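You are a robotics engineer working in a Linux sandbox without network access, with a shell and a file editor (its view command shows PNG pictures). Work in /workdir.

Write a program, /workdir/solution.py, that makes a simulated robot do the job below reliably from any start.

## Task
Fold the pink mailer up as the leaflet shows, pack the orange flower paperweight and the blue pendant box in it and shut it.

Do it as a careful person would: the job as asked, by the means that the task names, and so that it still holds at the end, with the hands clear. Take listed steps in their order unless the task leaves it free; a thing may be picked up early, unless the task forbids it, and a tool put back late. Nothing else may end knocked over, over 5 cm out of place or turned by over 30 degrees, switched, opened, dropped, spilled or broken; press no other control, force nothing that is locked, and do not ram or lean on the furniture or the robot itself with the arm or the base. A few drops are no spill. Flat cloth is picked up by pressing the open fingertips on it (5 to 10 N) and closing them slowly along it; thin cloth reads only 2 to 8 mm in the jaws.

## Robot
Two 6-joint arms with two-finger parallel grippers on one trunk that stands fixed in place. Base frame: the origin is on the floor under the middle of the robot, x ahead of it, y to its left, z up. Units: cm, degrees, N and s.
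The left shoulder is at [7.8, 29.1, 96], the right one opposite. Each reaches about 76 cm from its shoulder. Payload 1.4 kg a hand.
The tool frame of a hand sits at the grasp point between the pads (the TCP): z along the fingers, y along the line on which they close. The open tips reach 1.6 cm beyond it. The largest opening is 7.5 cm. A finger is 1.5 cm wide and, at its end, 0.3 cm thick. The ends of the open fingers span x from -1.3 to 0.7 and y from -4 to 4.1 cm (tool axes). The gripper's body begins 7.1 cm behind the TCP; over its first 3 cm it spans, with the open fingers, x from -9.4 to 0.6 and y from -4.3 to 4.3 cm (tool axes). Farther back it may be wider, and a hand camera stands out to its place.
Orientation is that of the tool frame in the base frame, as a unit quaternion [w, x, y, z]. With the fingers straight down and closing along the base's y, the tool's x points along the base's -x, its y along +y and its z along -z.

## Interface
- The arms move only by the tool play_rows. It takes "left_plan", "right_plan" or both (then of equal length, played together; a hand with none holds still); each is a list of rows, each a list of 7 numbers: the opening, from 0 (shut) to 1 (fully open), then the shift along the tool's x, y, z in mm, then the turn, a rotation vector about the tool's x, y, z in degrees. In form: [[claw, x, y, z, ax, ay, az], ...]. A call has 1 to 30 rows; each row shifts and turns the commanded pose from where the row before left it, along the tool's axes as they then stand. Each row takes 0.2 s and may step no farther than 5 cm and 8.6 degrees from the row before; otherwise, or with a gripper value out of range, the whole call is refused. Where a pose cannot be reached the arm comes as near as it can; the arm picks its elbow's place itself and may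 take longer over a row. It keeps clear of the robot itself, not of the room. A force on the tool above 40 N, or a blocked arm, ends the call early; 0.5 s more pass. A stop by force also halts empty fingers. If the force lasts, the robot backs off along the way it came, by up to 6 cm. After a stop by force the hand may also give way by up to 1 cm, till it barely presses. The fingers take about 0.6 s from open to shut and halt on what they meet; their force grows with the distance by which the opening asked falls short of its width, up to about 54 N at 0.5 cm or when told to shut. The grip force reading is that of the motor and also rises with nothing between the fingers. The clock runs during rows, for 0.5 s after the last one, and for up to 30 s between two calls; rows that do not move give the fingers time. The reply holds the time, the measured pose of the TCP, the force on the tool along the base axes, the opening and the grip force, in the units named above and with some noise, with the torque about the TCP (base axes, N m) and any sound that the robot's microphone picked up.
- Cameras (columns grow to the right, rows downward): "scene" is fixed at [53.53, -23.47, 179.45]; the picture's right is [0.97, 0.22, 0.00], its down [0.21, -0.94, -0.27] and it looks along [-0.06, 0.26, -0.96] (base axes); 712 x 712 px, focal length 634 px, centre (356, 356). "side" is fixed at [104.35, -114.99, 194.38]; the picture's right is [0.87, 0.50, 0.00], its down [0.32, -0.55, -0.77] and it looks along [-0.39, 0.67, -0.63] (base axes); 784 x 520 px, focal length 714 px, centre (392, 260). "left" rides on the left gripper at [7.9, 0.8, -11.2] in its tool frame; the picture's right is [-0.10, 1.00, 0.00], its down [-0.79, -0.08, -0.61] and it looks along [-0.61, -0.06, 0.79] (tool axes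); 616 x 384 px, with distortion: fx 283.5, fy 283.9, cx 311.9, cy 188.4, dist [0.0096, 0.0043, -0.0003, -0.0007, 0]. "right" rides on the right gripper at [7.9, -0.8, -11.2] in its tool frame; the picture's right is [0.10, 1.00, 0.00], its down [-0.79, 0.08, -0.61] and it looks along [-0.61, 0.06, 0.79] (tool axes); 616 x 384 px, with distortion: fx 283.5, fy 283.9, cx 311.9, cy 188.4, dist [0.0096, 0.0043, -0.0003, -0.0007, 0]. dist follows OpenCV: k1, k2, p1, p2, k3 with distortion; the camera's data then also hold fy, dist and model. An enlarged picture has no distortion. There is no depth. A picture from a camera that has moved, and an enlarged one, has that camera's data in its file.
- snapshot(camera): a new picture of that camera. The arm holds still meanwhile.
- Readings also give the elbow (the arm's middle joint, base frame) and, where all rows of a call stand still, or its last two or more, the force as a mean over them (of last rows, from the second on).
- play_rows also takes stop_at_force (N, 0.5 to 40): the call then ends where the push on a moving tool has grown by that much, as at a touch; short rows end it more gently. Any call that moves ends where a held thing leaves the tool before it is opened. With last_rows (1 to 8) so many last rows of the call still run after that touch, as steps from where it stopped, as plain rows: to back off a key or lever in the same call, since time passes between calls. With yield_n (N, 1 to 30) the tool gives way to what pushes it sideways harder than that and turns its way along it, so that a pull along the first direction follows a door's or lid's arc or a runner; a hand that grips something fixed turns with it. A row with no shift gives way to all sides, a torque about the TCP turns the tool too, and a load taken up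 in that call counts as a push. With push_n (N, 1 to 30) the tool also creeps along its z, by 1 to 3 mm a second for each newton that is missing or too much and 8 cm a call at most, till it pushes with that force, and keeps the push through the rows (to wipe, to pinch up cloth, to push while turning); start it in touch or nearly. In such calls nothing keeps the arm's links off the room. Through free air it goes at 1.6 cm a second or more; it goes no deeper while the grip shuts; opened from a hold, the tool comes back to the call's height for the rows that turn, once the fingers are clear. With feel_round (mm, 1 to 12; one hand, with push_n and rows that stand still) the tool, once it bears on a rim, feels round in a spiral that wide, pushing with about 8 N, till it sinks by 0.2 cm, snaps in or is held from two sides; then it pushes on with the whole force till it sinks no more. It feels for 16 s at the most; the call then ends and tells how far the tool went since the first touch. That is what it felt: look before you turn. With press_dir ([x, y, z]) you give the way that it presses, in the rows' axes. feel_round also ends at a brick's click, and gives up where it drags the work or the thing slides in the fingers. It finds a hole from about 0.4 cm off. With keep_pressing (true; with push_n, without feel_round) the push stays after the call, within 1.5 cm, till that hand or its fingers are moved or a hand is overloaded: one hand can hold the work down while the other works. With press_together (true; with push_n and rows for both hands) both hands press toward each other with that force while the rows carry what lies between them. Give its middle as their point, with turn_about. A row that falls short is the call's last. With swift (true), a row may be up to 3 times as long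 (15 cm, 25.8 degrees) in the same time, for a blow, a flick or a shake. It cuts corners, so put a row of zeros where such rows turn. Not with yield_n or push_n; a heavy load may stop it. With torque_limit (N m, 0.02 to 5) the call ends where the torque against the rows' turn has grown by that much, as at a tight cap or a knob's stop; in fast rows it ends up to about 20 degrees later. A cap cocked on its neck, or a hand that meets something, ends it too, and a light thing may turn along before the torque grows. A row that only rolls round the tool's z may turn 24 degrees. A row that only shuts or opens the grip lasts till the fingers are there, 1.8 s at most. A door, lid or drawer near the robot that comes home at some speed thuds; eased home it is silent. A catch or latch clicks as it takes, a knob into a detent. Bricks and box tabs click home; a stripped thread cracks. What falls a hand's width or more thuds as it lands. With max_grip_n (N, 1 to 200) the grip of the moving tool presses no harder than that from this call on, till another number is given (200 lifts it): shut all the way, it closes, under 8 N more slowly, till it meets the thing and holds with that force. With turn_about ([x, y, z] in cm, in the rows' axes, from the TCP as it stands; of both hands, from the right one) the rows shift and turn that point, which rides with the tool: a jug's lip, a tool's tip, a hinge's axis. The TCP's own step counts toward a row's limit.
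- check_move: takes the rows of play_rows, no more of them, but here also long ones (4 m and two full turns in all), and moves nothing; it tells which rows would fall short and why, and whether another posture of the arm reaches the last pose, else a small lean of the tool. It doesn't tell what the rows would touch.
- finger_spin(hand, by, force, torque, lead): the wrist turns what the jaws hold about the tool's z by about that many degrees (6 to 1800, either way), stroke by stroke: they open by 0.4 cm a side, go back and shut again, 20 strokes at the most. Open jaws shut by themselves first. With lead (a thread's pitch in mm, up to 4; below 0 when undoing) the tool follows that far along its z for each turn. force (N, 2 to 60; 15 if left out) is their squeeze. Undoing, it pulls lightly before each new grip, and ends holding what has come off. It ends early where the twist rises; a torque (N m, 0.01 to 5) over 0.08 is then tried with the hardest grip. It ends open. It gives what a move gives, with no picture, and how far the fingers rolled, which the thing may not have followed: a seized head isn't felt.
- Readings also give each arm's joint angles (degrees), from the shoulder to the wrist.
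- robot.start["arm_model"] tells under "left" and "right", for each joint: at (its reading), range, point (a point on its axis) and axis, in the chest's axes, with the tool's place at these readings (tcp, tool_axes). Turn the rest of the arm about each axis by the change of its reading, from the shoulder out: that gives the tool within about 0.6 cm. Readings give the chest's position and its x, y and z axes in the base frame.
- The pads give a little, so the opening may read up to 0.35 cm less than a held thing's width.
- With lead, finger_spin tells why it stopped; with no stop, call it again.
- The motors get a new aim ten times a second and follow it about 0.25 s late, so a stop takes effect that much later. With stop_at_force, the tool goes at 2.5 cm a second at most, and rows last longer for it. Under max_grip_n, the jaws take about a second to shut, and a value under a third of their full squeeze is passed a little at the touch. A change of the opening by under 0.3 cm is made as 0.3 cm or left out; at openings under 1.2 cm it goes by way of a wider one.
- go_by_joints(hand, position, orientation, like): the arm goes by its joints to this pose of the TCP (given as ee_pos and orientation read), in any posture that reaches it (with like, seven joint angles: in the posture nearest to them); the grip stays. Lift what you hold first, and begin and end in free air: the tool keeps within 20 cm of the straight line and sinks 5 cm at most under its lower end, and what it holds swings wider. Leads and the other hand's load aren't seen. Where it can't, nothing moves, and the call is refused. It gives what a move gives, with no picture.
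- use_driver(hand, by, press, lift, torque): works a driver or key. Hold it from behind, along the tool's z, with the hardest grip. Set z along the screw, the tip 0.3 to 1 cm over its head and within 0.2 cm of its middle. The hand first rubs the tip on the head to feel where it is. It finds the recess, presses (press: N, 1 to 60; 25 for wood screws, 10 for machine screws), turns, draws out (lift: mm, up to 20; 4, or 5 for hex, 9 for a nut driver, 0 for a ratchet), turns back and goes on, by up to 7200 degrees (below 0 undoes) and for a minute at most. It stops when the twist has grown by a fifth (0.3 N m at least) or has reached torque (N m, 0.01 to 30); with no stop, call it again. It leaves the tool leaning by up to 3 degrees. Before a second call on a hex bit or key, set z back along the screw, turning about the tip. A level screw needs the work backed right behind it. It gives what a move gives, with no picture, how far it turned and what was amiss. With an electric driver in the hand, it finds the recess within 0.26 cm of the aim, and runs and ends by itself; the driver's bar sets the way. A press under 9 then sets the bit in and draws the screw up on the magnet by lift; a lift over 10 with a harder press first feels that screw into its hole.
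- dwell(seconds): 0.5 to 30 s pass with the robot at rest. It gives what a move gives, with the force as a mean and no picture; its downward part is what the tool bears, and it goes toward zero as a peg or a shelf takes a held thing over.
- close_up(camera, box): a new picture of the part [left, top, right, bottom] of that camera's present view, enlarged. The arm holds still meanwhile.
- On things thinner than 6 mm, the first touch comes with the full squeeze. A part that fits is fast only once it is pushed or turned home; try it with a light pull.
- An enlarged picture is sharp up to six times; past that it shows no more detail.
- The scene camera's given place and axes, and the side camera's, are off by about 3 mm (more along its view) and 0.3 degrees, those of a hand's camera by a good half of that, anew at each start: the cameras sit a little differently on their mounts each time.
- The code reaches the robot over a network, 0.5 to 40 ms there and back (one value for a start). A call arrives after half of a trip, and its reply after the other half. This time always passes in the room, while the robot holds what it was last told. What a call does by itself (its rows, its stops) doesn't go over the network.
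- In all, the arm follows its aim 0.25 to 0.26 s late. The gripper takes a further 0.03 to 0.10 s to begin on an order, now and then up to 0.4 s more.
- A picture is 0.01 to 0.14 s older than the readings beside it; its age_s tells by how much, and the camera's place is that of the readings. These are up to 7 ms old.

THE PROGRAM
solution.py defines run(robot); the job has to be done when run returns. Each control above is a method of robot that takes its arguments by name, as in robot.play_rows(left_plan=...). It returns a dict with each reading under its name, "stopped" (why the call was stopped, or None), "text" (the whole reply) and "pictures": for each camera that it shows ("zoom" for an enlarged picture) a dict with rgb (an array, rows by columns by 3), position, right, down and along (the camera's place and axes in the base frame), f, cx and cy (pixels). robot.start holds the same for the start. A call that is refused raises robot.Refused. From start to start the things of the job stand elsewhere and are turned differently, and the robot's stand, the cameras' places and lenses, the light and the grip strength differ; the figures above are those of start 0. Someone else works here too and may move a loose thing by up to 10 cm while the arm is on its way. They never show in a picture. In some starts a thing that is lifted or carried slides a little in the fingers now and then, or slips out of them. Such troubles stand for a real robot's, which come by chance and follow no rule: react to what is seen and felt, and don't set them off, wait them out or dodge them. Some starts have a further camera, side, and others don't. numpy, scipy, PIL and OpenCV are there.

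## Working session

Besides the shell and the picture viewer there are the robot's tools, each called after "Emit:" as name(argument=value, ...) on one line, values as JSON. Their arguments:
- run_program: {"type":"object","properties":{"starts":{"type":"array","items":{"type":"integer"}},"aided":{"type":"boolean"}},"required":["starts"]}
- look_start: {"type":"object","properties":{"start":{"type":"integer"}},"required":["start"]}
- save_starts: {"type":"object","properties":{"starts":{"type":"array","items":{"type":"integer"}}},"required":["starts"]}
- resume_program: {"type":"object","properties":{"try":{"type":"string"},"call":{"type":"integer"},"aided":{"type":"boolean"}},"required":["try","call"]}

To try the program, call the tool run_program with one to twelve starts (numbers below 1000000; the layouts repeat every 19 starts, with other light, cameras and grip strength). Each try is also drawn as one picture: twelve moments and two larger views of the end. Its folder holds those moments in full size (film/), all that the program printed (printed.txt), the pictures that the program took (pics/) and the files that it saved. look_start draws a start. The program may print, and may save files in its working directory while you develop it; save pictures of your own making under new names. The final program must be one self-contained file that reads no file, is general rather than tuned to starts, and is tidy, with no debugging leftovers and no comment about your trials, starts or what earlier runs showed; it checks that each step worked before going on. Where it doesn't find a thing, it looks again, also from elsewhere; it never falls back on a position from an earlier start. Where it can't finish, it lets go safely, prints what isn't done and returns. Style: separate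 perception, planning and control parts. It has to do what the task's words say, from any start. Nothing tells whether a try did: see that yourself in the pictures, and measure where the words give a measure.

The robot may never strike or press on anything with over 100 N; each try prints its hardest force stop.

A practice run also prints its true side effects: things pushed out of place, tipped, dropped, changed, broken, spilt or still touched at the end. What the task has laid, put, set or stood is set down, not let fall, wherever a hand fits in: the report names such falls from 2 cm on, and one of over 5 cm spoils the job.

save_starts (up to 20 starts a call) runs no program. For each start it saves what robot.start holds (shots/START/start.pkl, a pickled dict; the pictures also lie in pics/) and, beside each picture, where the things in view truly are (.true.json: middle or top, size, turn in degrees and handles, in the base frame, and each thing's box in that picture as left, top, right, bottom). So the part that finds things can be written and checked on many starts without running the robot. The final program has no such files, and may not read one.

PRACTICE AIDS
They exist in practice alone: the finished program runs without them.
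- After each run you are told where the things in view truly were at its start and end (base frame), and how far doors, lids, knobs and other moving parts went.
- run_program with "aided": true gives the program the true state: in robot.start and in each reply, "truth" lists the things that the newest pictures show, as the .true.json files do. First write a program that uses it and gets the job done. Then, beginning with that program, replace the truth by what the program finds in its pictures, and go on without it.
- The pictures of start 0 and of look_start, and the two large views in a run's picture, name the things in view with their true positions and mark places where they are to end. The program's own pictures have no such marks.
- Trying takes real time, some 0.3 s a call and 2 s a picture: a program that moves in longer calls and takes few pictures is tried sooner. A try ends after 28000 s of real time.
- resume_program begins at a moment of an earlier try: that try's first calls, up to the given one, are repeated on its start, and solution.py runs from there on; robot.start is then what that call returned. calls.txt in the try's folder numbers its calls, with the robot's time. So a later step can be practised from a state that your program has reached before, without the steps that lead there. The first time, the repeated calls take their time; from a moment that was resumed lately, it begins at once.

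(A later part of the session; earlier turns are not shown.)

```bash
cd /workdir && ls src tools && wc -l src/*.py && cat b3.sh && cat src/a_geom.py src/b_model.py
```

```text
src:
a_geom.py
b_model.py
c_plan.py
d_ctrl.py
dev1.py
dev2.py
dev3.py
e1.py
e10.py
e11.py
e12.py
e13.py
e14.py
e15.py
e16.py
e17.py
e18.py
e19.py
e2.py
e20.py
e21.py
e22.py
e23.py
e24.py
e25.py
e26.py
e27.py
e28.py
e29.py
e3.py
e30.py
e31.py
e32.py
e33.py
e34.py
e35.py
e36.py
e4.py
e40.py
e41.py
e42.py
e43.py
e5.py
e6.py
e7.py
e8.py
e9.py
e_steps.py
extra1.py
f_skills.py
kin0.py
lib0.py
lib1.py
x_lab.py

tools:
a1.py
a2.py
a3.py
a4.py
b1.py
b2.py
b3.py
mont.py
off.py
topdown.py
why.py
   161 src/a_geom.py
    89 src/b_model.py
   185 src/c_plan.py
   154 src/d_ctrl.py
    15 src/dev1.py
    44 src/dev2.py
    55 src/dev3.py
    30 src/e1.py
    23 src/e10.py
     9 src/e11.py
    20 src/e12.py
     9 src/e13.py
    27 src/e14.py
    20 src/e15.py
    10 src/e16.py
    14 src/e17.py
    10 src/e18.py
     8 src/e19.py
    25 src/e2.py
    11 src/e20.py
    11 src/e21.py
     7 src/e22.py
     9 src/e23.py
     7 src/e24.py
     5 src/e25.py
     6 src/e26.py
     4 src/e27.py
     9 src/e28.py
     4 src/e29.py
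    18 src/e3.py
    22 src/e30.py
    10 src/e31.py
    28 src/e32.py
    32 src/e33.py
    39 src/e34.py
    46 src/e35.py
    44 src/e36.py
    25 src/e4.py
     7 src/e40.py
     6 src/e41.py
    10 src/e42.py
     4 src/e43.py
    24 src/e5.py
    16 src/e6.py
     8 src/e7.py
    26 src/e8.py
     6 src/e9.py
   385 src/e_steps.py
   108 src/extra1.py
   175 src/f_skills.py
    26 src/kin0.py
    46 src/lib0.py
   117 src/lib1.py
   505 src/x_lab.py
  2714 total
#!/bin/bash
# b3.sh exp [run mark]
( cat src/a_geom.py src/b_model.py src/c_plan.py src/e_steps.py src/d_ctrl.py src/f_skills.py src/dev2.py src/dev3.py src/$1.py
if [ -n "$2" ]; then echo "STATE='$(base64 -w0 runs/$2/mark_$3.pkl)'"; grep "MARK $3 " runs/$2/printed.txt >&2; else echo STATE=None; fi ) > solution.py
python3 -c "import ast;ast.parse(open('solution.py').read())"
import time

import cv2
import numpy as np
from scipy.spatial import ConvexHull
from scipy.spatial.transform import Rotation

# ============================================================================ geometry

X, Y, Z = np.eye(3)


def unit(v):
    v = np.asarray(v, float)
    return v / np.maximum(np.linalg.norm(v, axis=-1, keepdims=True), 1e-9)


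def sin(deg):
    return np.sin(np.radians(deg))


def cos(deg):
    return np.cos(np.radians(deg))


def wrap(deg, period=360):
    return (deg + period / 2) % period - period / 2


def turn(axis, deg):
    """Rotation matrices about a unit axis; the angle may be an array."""
    k = np.cross(np.eye(3), axis)
    deg = np.asarray(deg, float)[..., None, None]
    return np.eye(3) + sin(deg) * k + (1 - cos(deg)) * (k @ k)


def rot_exp(vec):
    return Rotation.from_rotvec(np.radians(vec)).as_matrix()


def rot_log(R):
    return np.degrees(Rotation.from_matrix(R).as_rotvec())


def apply(R, v):
    return (R @ np.asarray(v, float)[..., None])[..., 0]


def transpose(R):
    return np.swapaxes(R, -1, -2)


# ============================================================================ the arms

SIDE = {"left": 1, "right": -1}
OTHER = {"left": "right", "right": "left"}
JOINT_RANGE = np.array([[-148, 173], [-88, 118], [2, 175], [-88, 88], [2, 178], [-118, 118.0]])
JOINT_FRICTION = np.array([0.3, 1.05, 0.9, 0.7, 0.65, 0.6])  # dead band, degrees
JOINT_STIFFNESS = np.array([80, 80, 80, 10, 10, 10.0])  # N m per radian
UPPER_ARM, FOREARM, WRIST = np.array([0, 0, 26.4]), np.array([-6, 0, 24.5]), 7.4
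TIP = np.array([-0.1, 0, 1.6])  # the middle between the fingertips, from the TCP
HAND = np.array([4.4, 0, 16.63]) + TIP  # the same point, from the wrist
FULL_GAP = 7.5
FINGERS_DOWN = np.diag([-1.0, 1, -1])


def link_frames(hand, q):
    """(origin, axes) of the upper arm, the forearm, the wrist link and the fingertips."""
    side = SIDE[hand]
    q = np.moveaxis(np.asarray(q, float), -1, 0)
    swing = turn(Z, -side * q[0])
    upper, fore, wrist = (swing @ turn(Y, a) for a in np.cumsum(q[1:4], axis=0))
    tool = wrist @ turn(X, -side * (q[4] - 90)) @ turn(Z, -side * q[5])
    shoulder = np.array([6, 30 * side, 96]) + 2 * swing[..., 0]
    elbow = shoulder + upper @ UPPER_ARM
    knuckle = elbow + fore @ FOREARM
    centre = knuckle + WRIST * wrist[..., 2]
    return (shoulder, upper), (elbow, fore), (centre, wrist), (centre + tool @ HAND, tool)


def forward(hand, q):
    return link_frames(hand, q)[3]


def inverse(hand, tip, R):
    """Joint angles for a pose of the fingertips, and the degrees left to the nearest limit."""
    side = SIDE[hand]
    w = np.moveaxis(tip - R @ HAND - [6, 30 * side, 96], -1, 0)
    azimuth = np.degrees(np.arctan2(w[1], w[0]))
    M = turn(Z, -azimuth) @ R
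    pitch = np.degrees(np.arctan2(M[..., 0, 2], M[..., 2, 2])) % 360
    yaw = np.degrees(np.arcsin(np.clip(-M[..., 1, 2], -1, 1)))
    M = turn(X, -yaw) @ turn(Y, -pitch) @ M
    roll = np.degrees(np.arctan2(M[..., 1, 0], M[..., 0, 0]))
    out, up = np.hypot(w[0], w[1]) - 2 - WRIST * sin(pitch), w[2] - WRIST * cos(pitch)
    a, b = np.linalg.norm(UPPER_ARM), np.linalg.norm(FOREARM)
    stretch = (out**2 + up**2 - a * a - b * b) / (2 * a * b)
    bend = np.degrees(np.arccos(np.clip(stretch, -1, 1)))
    lift = np.degrees(np.arctan2(out, up) - np.arctan2(b * sin(bend), a + b * cos(bend)))
    elbow = bend + np.degrees(np.arctan2(-FOREARM[0], FOREARM[2]))
    q = np.stack([-side * azimuth, lift, elbow, pitch - lift - elbow, 90 - side * yaw, -side * roll], -1)
    spare = np.minimum(q - JOINT_RANGE[:, 0], JOINT_RANGE[:, 1] - q).min(-1)
    return q, np.minimum(spare, np.where(stretch < 1, 0.4 * bend - 4, 100 * (1 - stretch) - 4))


def jacobian(hand, q):
    """Shift (cm) and turn (degrees) of the fingertips for a degree of each joint."""
    side = SIDE[hand]
    (shoulder, upper), (elbow, fore), (centre, wrist), (tip, tool) = link_frames(hand, q)
    points = [shoulder - 2 * np.cross(upper[:, 1], Z), shoulder, elbow, elbow + fore @ FOREARM, centre, centre]
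    axes = np.array([-side * Z, upper[:, 1], upper[:, 1], upper[:, 1], -side * wrist[:, 0], -side * tool[:, 2]])
    return np.r_[np.radians(np.cross(axes, tip - np.array(points))).T, axes.T]


def beads(a, b, n):
    return np.linspace(np.array(a, float), np.array(b, float), n)


# Spheres (x, y, z, radius) that fill each link, in its frame.
UPPER_BALLS = beads((0, 0, 8, 4), (0, 0, 26.4, 4.2), 4)
FORE_BALLS = np.r_[beads((-5.5, 0, 3, 3.8), (-6, 0, 20, 3.4), 5), [(-6, -1.2, 24.5, 3.6), (-6, 1.2, 24.5, 3.6)]]
WRIST_BALLS = np.array([(-4, 0, -4.5, 3.3), (-4.5, 0, 0, 3.6), (-7.3, 0, 0, 3.6), (0, 0, 0, 3.5)])
PALM_BALLS = np.array(
    [(-4.3, 0, -12.5, 3.2), (-4.3, 0, -15.5, 3.2)]
    + [(x, y, -9.4, 1.6) for x in (-8, -4.3, -0.5) for y in (-3.5, 0, 3.5)]
    + [(1, 0, -13.7, 1), (3.4, 0, -13.7, 1), (5.8, 0, -13.7, 1), (8.8, 0, -13.7, 2.4)]
)
FINGER_BALLS = np.array(
    [(0, 0.2, -0.4, 0.35), (0.3, 0.25, -1.3, 0.35), (-0.7, 0.25, -1.3, 0.35), (0.2, 0.35, -2.5, 0.45),
     (-1.6, 0.35, -2.5, 0.45), (0.1, 0.55, -4, 0.6), (-1.3, 0.55, -4, 0.6), (-2.6, 0.5, -4, 0.55),
     (-0.2, 0.9, -5.7, 0.9), (-2.2, 0.9, -5.7, 0.9), (-4.2, 0.7, -5.9, 0.8), (-0.5, 1.2, -7.5, 1.2),
     (-3.2, 1.2, -7.5, 1.2), (-5.8, 0.9, -7.6, 0.9), (-8.4, 0.8, -8.2, 0.9)]
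)
RADII = np.concatenate([b[:, 3] for b in (UPPER_BALLS, FORE_BALLS, WRIST_BALLS, PALM_BALLS, FINGER_BALLS, FINGER_BALLS)])
FROM_TIP = np.r_[np.full(len(RADII) - 2 * len(FINGER_BALLS), 12.0), -FINGER_BALLS[:, 2], -FINGER_BALLS[:, 2]]


def arm_balls(hand, q, gap):
    """Centres of the spheres that fill an arm, for any number of postures."""
    upper, fore, wrist, tool = link_frames(hand, q)
    finger = FINGER_BALLS[:, :3] + np.asarray(gap, float)[..., None, None] / 2 * Y
    parts = ((upper, UPPER_BALLS), (fore, FORE_BALLS), (wrist, WRIST_BALLS), (tool, PALM_BALLS),
             (tool, finger), (tool, finger * [1, -1, 1]))
    return np.concatenate([p[..., None, :] + balls[..., :3] @ transpose(R) for (p, R), balls in parts], -2)


class Block:
    """A box-shaped obstacle, given by its corners in a frame."""

    def __init__(self, low, high, origin=(0, 0, 0), axes=np.eye(3)):
        low, high = np.array(low, float), np.array(high, float)
        self.axes, self.half = axes, (high - low) / 2
        self.centre = origin + axes @ (low + high) / 2

    def distance(self, points):
        d = np.abs((points - self.centre) @ self.axes) - self.half
        return np.linalg.norm(np.maximum(d, 0), axis=-1) + np.minimum(d.max(-1), 0)


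BEAM = Block((-7.5, -43, 79.8), (16.4, 43, 85.8))
MAST = Block((-7, -5, 85), (3, 5, 160))


# ============================================================================ the mailer

TABLE = 74.0
CARD = 0.3  # thickness
HALF_DEPTH, EAR_U, WALL_U, TOP_U, INNER_U, WING_U = 5.15, 8.49, 8.83, 14.12, 14.81, 7.7
LID_V, TUCK_V = 10.46, 20.42


def blank_panels():
    """name: (parent, point on the crease, way out from it, outline); u to the right, v to the lid."""

    def both(half):
        return half + [(-u, v) for u, v in half[::-1]]

    ear = [(8.5, 5.5), (12.83, 5.5), (13.22, 5.92), (13.22, 8.67), (10.8, 10.07), (8.5, 10.25)]
    front = both([(0.3, -9.35), (0.78, -9.64), (1.07, -10.37), (8.5, -10.37), (8.5, -5.15)])
    tuck = both([(7.24, 20.42), (7.24, 22.86), (7.07, 23.7), (6.6, 24.42), (5.88, 24.89), (5.04, 25.06)])
    panels = {
        "base": (None, (0, 0), (0, 0), both([(8.83, -5.15), (8.83, 5.15)])),
        "front wall": ("base", (0, -HALF_DEPTH), (0, -1), front),
        "back wall": ("base", (0, HALF_DEPTH), (0, 1), both([(8.5, 5.15), (8.5, 10.46)])),
        "lid": ("back wall", (0, LID_V), (0, 1), both([(7.74, 10.46), (7.74, 20.42)])),
        "tuck flap": ("lid", (0, TUCK_V), (0, 1), tuck),
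    }
    for side, s in (("right", 1), ("left", -1)):
        for name, parent, crease, outline in (
            ("front ear", "front wall", EAR_U, [(u, -v) for u, v in ear[::-1]]),
            ("back ear", "back wall", EAR_U, ear),
            ("outer wall", "base", WALL_U, [(8.83, -5.15), (9.4, -5.28), (14.12, -5.28), (14.12, 5.28), (9.4, 5.28), (8.83, 5.15)]),
            ("wall top", side + " outer wall", TOP_U, [(14.12, -4.9), (14.81, -4.87), (14.81, 4.87), (14.12, 4.9)]),
            ("inner wall", side + " wall top", INNER_U, [(14.81, -4.87), (19.88, -4.56), (19.88, 4.56), (14.81, 4.87)]),
            ("lid wing", "lid", WING_U, [(7.74, 10.7), (8.5, 10.85), (9.15, 11.2), (9.85, 11.8), (10.6, 12.6), (12.08, 14.96), (12.08, 18.2), (7.74, 19.75)]),
        ):
            panels[f"{side} {name}"] = (parent, (s * crease, 0), (s, 0), [(s * u, v) for u, v in outline[::s]])
    flat = lambda points: np.pad(np.array(points, float), [(0, 0)] * (np.ndim(points) - 1) + [(0, 1)])
    return {name: (parent, flat(at), flat(way), flat(outline)) for name, (parent, at, way, outline) in panels.items()}


PANELS = blank_panels()
PANEL_SIDES = {name: ConvexHull(panel[3][:, :2]).equations for name, panel in PANELS.items()}


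class Mailer:
    """Where the mailer lies and how far each crease is folded."""

    def __init__(self, xy, yaw, folds=()):
        self.origin, self.yaw = np.array([xy[0], xy[1], TABLE]), yaw
        self.axes = turn(Z, yaw)
        self.folds = {name: 0.0 for name in PANELS}
        self.folds.update(folds)

    def folded(self, changes):
        return Mailer(self.origin, self.yaw, {**self.folds, **changes})

    def at(self, u, v, height=0.0):
        return self.origin + self.axes @ [u, v, height]

    def way(self, u, v, up=0.0):
        return self.axes @ [u, v, up]

    def frames(self):
        """For each panel the (origin, axes) that take a point of the flat blank to its place."""
        frames = {"base": (self.origin + CARD / 2 * Z, self.axes)}
        for name, (parent, crease, way, _) in PANELS.items():
            if parent:
                origin, axes = frames[parent]
                fold = turn(np.cross(way, Z), self.folds[name])
                frames[name] = (origin + axes @ (crease - fold @ crease), axes @ fold)
        return frames

    def on(self, panel, u, v, inward=0.0):
        """The place of a panel's point, which is given as on the flat blank."""
        origin, axes = self.frames()[panel]
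        return origin + axes @ [u, v, inward]

    def facing(self, panel):
        """The way that a panel's inner face looks."""
        return self.frames()[panel][1][:, 2]

    def distances(self, points):
        """For each panel, how far points are from it."""
        distances = {}
        for name, (origin, axes) in self.frames().items():
            local = (points - origin) @ axes
            beside = (local[..., :2] @ PANEL_SIDES[name][:, :2].T + PANEL_SIDES[name][:, 2]).max(-1)
            distances[name] = np.hypot(np.maximum(beside, 0), local[..., 2]) - CARD / 2
        return distances
```

```bash
cd /workdir && cat src/c_plan.py
```

```text
# ============================================================================ planning

REST = np.array([0, -12, 82, 80, 90, 0.0])  # joint angles of an arm that is out of the way
NO_LOAD = np.zeros(6)


class Stuck(Exception):
    """A step can't be planned or didn't work."""


def hand_attitudes():
    leans = [np.eye(3)]
    for tilt in range(8, 73, 8):
        count = 4 * max(2, round(tilt / 8 + 0.6))
        leans += [turn(np.array([cos(a), sin(a), 0]), tilt) for a in np.arange(count) * 360 / count]
    return np.array([lean @ turn(Z, roll) @ FINGERS_DOWN for lean in leans for roll in range(0, 360, 30)])


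ATTITUDES = hand_attitudes()


def tip_reach(R, way, gap=0.0):
    """How far the fingertips' ends stand out from their middle along a way."""
    along = np.abs(way @ R)
    return 0.55 * along[..., 0] + (0.22 + gap / 2) * along[..., 1]


class Scene:
    """What the arms have to keep clear of."""

    def __init__(self, mailer, things):
        self.mailer, self.things = mailer, things

    def clearance(self, balls, mailer=None, touching=(), other=None):
        """Spare room of arm postures, in cm beyond what is needed."""
        room = np.minimum(BEAM.distance(balls), MAST.distance(balls)) - RADII - 2
        room[..., :2] = 9
        near_tip = np.minimum(0.12 * FROM_TIP, 1)
        for name, block in self.things.items():
            gaps = block.distance(balls) - RADII - near_tip
            room = np.minimum(room, np.where(FROM_TIP < 8, 9, gaps) if name in touching else gaps)
        gaps = balls[..., 2] - TABLE
        for name, distance in (mailer or self.mailer).distances(balls).items():
            gaps = np.minimum(gaps, np.where(FROM_TIP < 7, 9, distance) if name in touching else distance)
        gaps = (gaps - RADII) / np.maximum(near_tip, 0.3) - 0.6
        room = np.minimum(room, np.where(FROM_TIP < (2 if touching else 0), 9, gaps)).min(-1)
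        return room if other is None else np.minimum(room, arm_clearance(balls, other))


def arm_clearance(balls, other):
    """Spare room between postures of one arm and one or more of the other."""
    other = other.reshape(-1, 3)
    radii = np.resize(RADII, len(other))
    squares = (balls**2).sum(-1)[..., None] + (other**2).sum(-1) - 2 * balls @ other.T
    return ((np.sqrt(np.maximum(squares, 0)) - radii).min(-1) - RADII).min(-1) - 1.3


def tightness(room):
    return np.where(room < 0, 40 - 20 * room, 0) + 1.5 * np.maximum(2 - room, 0) ** 2


class Station:
    """A place that the fingertips have to pass, with what is asked of the hand there.

    place and liking are functions of the hand's attitudes; liking is a cost, about 1 for a fair one.
    """

    def __init__(self, place, liking, gap=0.0, mailer=None, touching=(), load=NO_LOAD, steady=1.0, turned=np.eye(3), attitudes=None):
        self.place = place if callable(place) else lambda R: np.broadcast_to(place, R.shape[:-1])
        self.liking, self.gap, self.mailer, self.touching, self.steady = liking, gap, mailer, touching, steady
        self.load, self.turned, self.attitudes = np.r_[load, 0, 0, 0][:6], turned, attitudes


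class Course:
    """The attitudes in which one hand can pass a row of stations."""

    def __init__(self, scene, hand, stations, attitudes=None, keep=420):
        self.hand, self.stations, self.options = hand, stations, []
        usual = scene.mailer.axes @ ATTITUDES if attitudes is None else attitudes
        for station in stations:
            attitudes = usual if station.attitudes is None else station.attitudes
            R = station.turned @ attitudes
            tips = station.place(R)
            q, spare = inverse(hand, tips, R)
            cost = station.liking(R) + tightness((spare - 7) / 5)
            best = np.argsort(cost)[:keep]
            best = best[cost[best] <= max(35, cost.min())]
            balls = arm_balls(hand, q[best], station.gap)
            cost = cost[best] + tightness(scene.clearance(balls, station.mailer, station.touching))
            self.options.append((cost, q[best], tips[best], attitudes[best], balls))

    def best(self, other=None, start=None):
        """(cost, poses, spheres) of the best way through, past the other arm's spheres."""
        total, trail, before = None, [], None
        for station, (cost, q, _, R, balls) in zip(self.stations, self.options):
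            if other is not None:
                cost = cost + tightness(arm_clearance(balls, other))
            if total is None:
                total = cost if start is None else cost + np.abs(q - start).max(1) / 120
            else:
                swing = np.degrees(np.arccos(np.clip((np.einsum("aij,bij->ab", R, before[1]) - 1) / 2, -1, 1)))
                jump = np.abs(q[:, None] - before[0]).max(-1)
                step = total + station.steady * (swing / 25 + (swing / 22) ** 2) + 50 * (jump > 70)
                trail.append(step.argmin(1))
                total = cost + step.min(1)
            before = q, R
        picks = [total.argmin()]
        for back in trail[::-1]:
            picks.insert(0, back[picks[0]])
        chosen = [[part[k] for part in option] for option, k in zip(self.options, picks)]
        poses = [Pose(c[2], s.turned @ c[3], s.gap, s.load) for c, s in zip(chosen, self.stations)]
        return total.min(), poses, np.array([c[4] for c in chosen])


class Pose:
    """An aim for one hand: fingertips, attitude, opening and the push (N, N cm) to exert."""

    def __init__(self, tip, R, gap, load=NO_LOAD):
        self.tip, self.R, self.gap, self.load = np.array(tip, float), R, gap, np.r_[load, 0, 0, 0][:6]

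    def but(self, shift=0.0, gap=None, load=None):
        return Pose(self.tip + shift, self.R, self.gap if gap is None else gap, self.load if load is None else load)

    def toward(self, other, share):
        R = self.R @ rot_exp(share * rot_log(self.R.T @ other.R))
        return Pose(self.tip + share * (other.tip - self.tip), R, other.gap, self.load + share * (other.load - self.load))


def finely(poses, step):
    path = poses[:1]
    for a, b in zip(poses, poses[1:]):
        count = int(max(np.linalg.norm(b.tip - a.tip), np.linalg.norm(rot_log(a.R.T @ b.R)) / 25) / step) + 1
        path += [a.toward(b, (k + 1) / count) for k in range(count)]
    return path


def plan_transit(scene, hand, start, goal, gap, other):
    """Joint angles that lead an arm from one posture to another through free air."""
    nodes = [start, goal, REST]
    for end in (start, goal):
        tip, R = forward(hand, end)
        home = unit((forward(hand, REST)[0] - tip) * [1, 1, 0])
        for shift in (4 * Z, 10 * Z, 18 * Z, -6 * R[:, 2], 6 * home + 3 * Z, 10 * home + 12 * Z, 5 * X + 6 * Z):
            nodes.append(inverse(hand, tip + shift, R)[0])
    chance = np.random.default_rng(0)
    mix = chance.dirichlet([1, 1, 0.7], 90) @ np.array(nodes[:3])
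    nodes = np.r_[nodes, mix + chance.normal(0, [12, 14, 14, 18, 18, 25], mix.shape)]
    room = lambda q: scene.clearance(arm_balls(hand, q, gap), other=other)
    spare = room(nodes)
    usable = (spare > 1) & (nodes > JOINT_RANGE[:, 0] + 6).all(1) & (nodes < JOINT_RANGE[:, 1] - 6).all(1) & (nodes[:, 2] > 30)
    usable[:2] = True
    nodes, spare = nodes[usable], spare[usable]
    length = (np.abs(nodes[:, None] - nodes) * [1.5, 1.5, 1.5, 1, 1, 0.8]).max(-1) + 8
    checked = set()
    for _ in range(250):
        route = shortest_route(length)
        if route is None:
            break
        for a, b in zip(route, route[1:]):
            if (a, b) not in checked:
                checked.add((a, b))
                share = np.linspace(0, 1, int(length[a, b] / 3) + 2)
                ramp = share * length[a, b] / 15
                need = np.minimum(np.minimum(spare[a] - 0.2 + ramp, spare[b] - 0.2 + ramp[::-1]), 1)
                if (room(nodes[a] + share[:, None] * (nodes[b] - nodes[a])) < need).any():
                    length[a, b] = length[b, a] = np.inf
                    break
        else:
            return nodes[route[1:]]
    raise Stuck(f"no free way for the {hand} arm")


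def shortest_route(length):
    """The shortest way from node 0 to node 1 of a graph, or None."""
    total, back = length[0].copy(), np.zeros(len(length), int)
    for _ in range(5):
        step = total[:, None] + length
        better = step.min(0) < total
        back, total = np.where(better, step.argmin(0), back), np.minimum(total, step.min(0))
    route = [1]
    while route[0]:
        route.insert(0, back[route[0]])
    return route if np.isfinite(total[1]) else None
```

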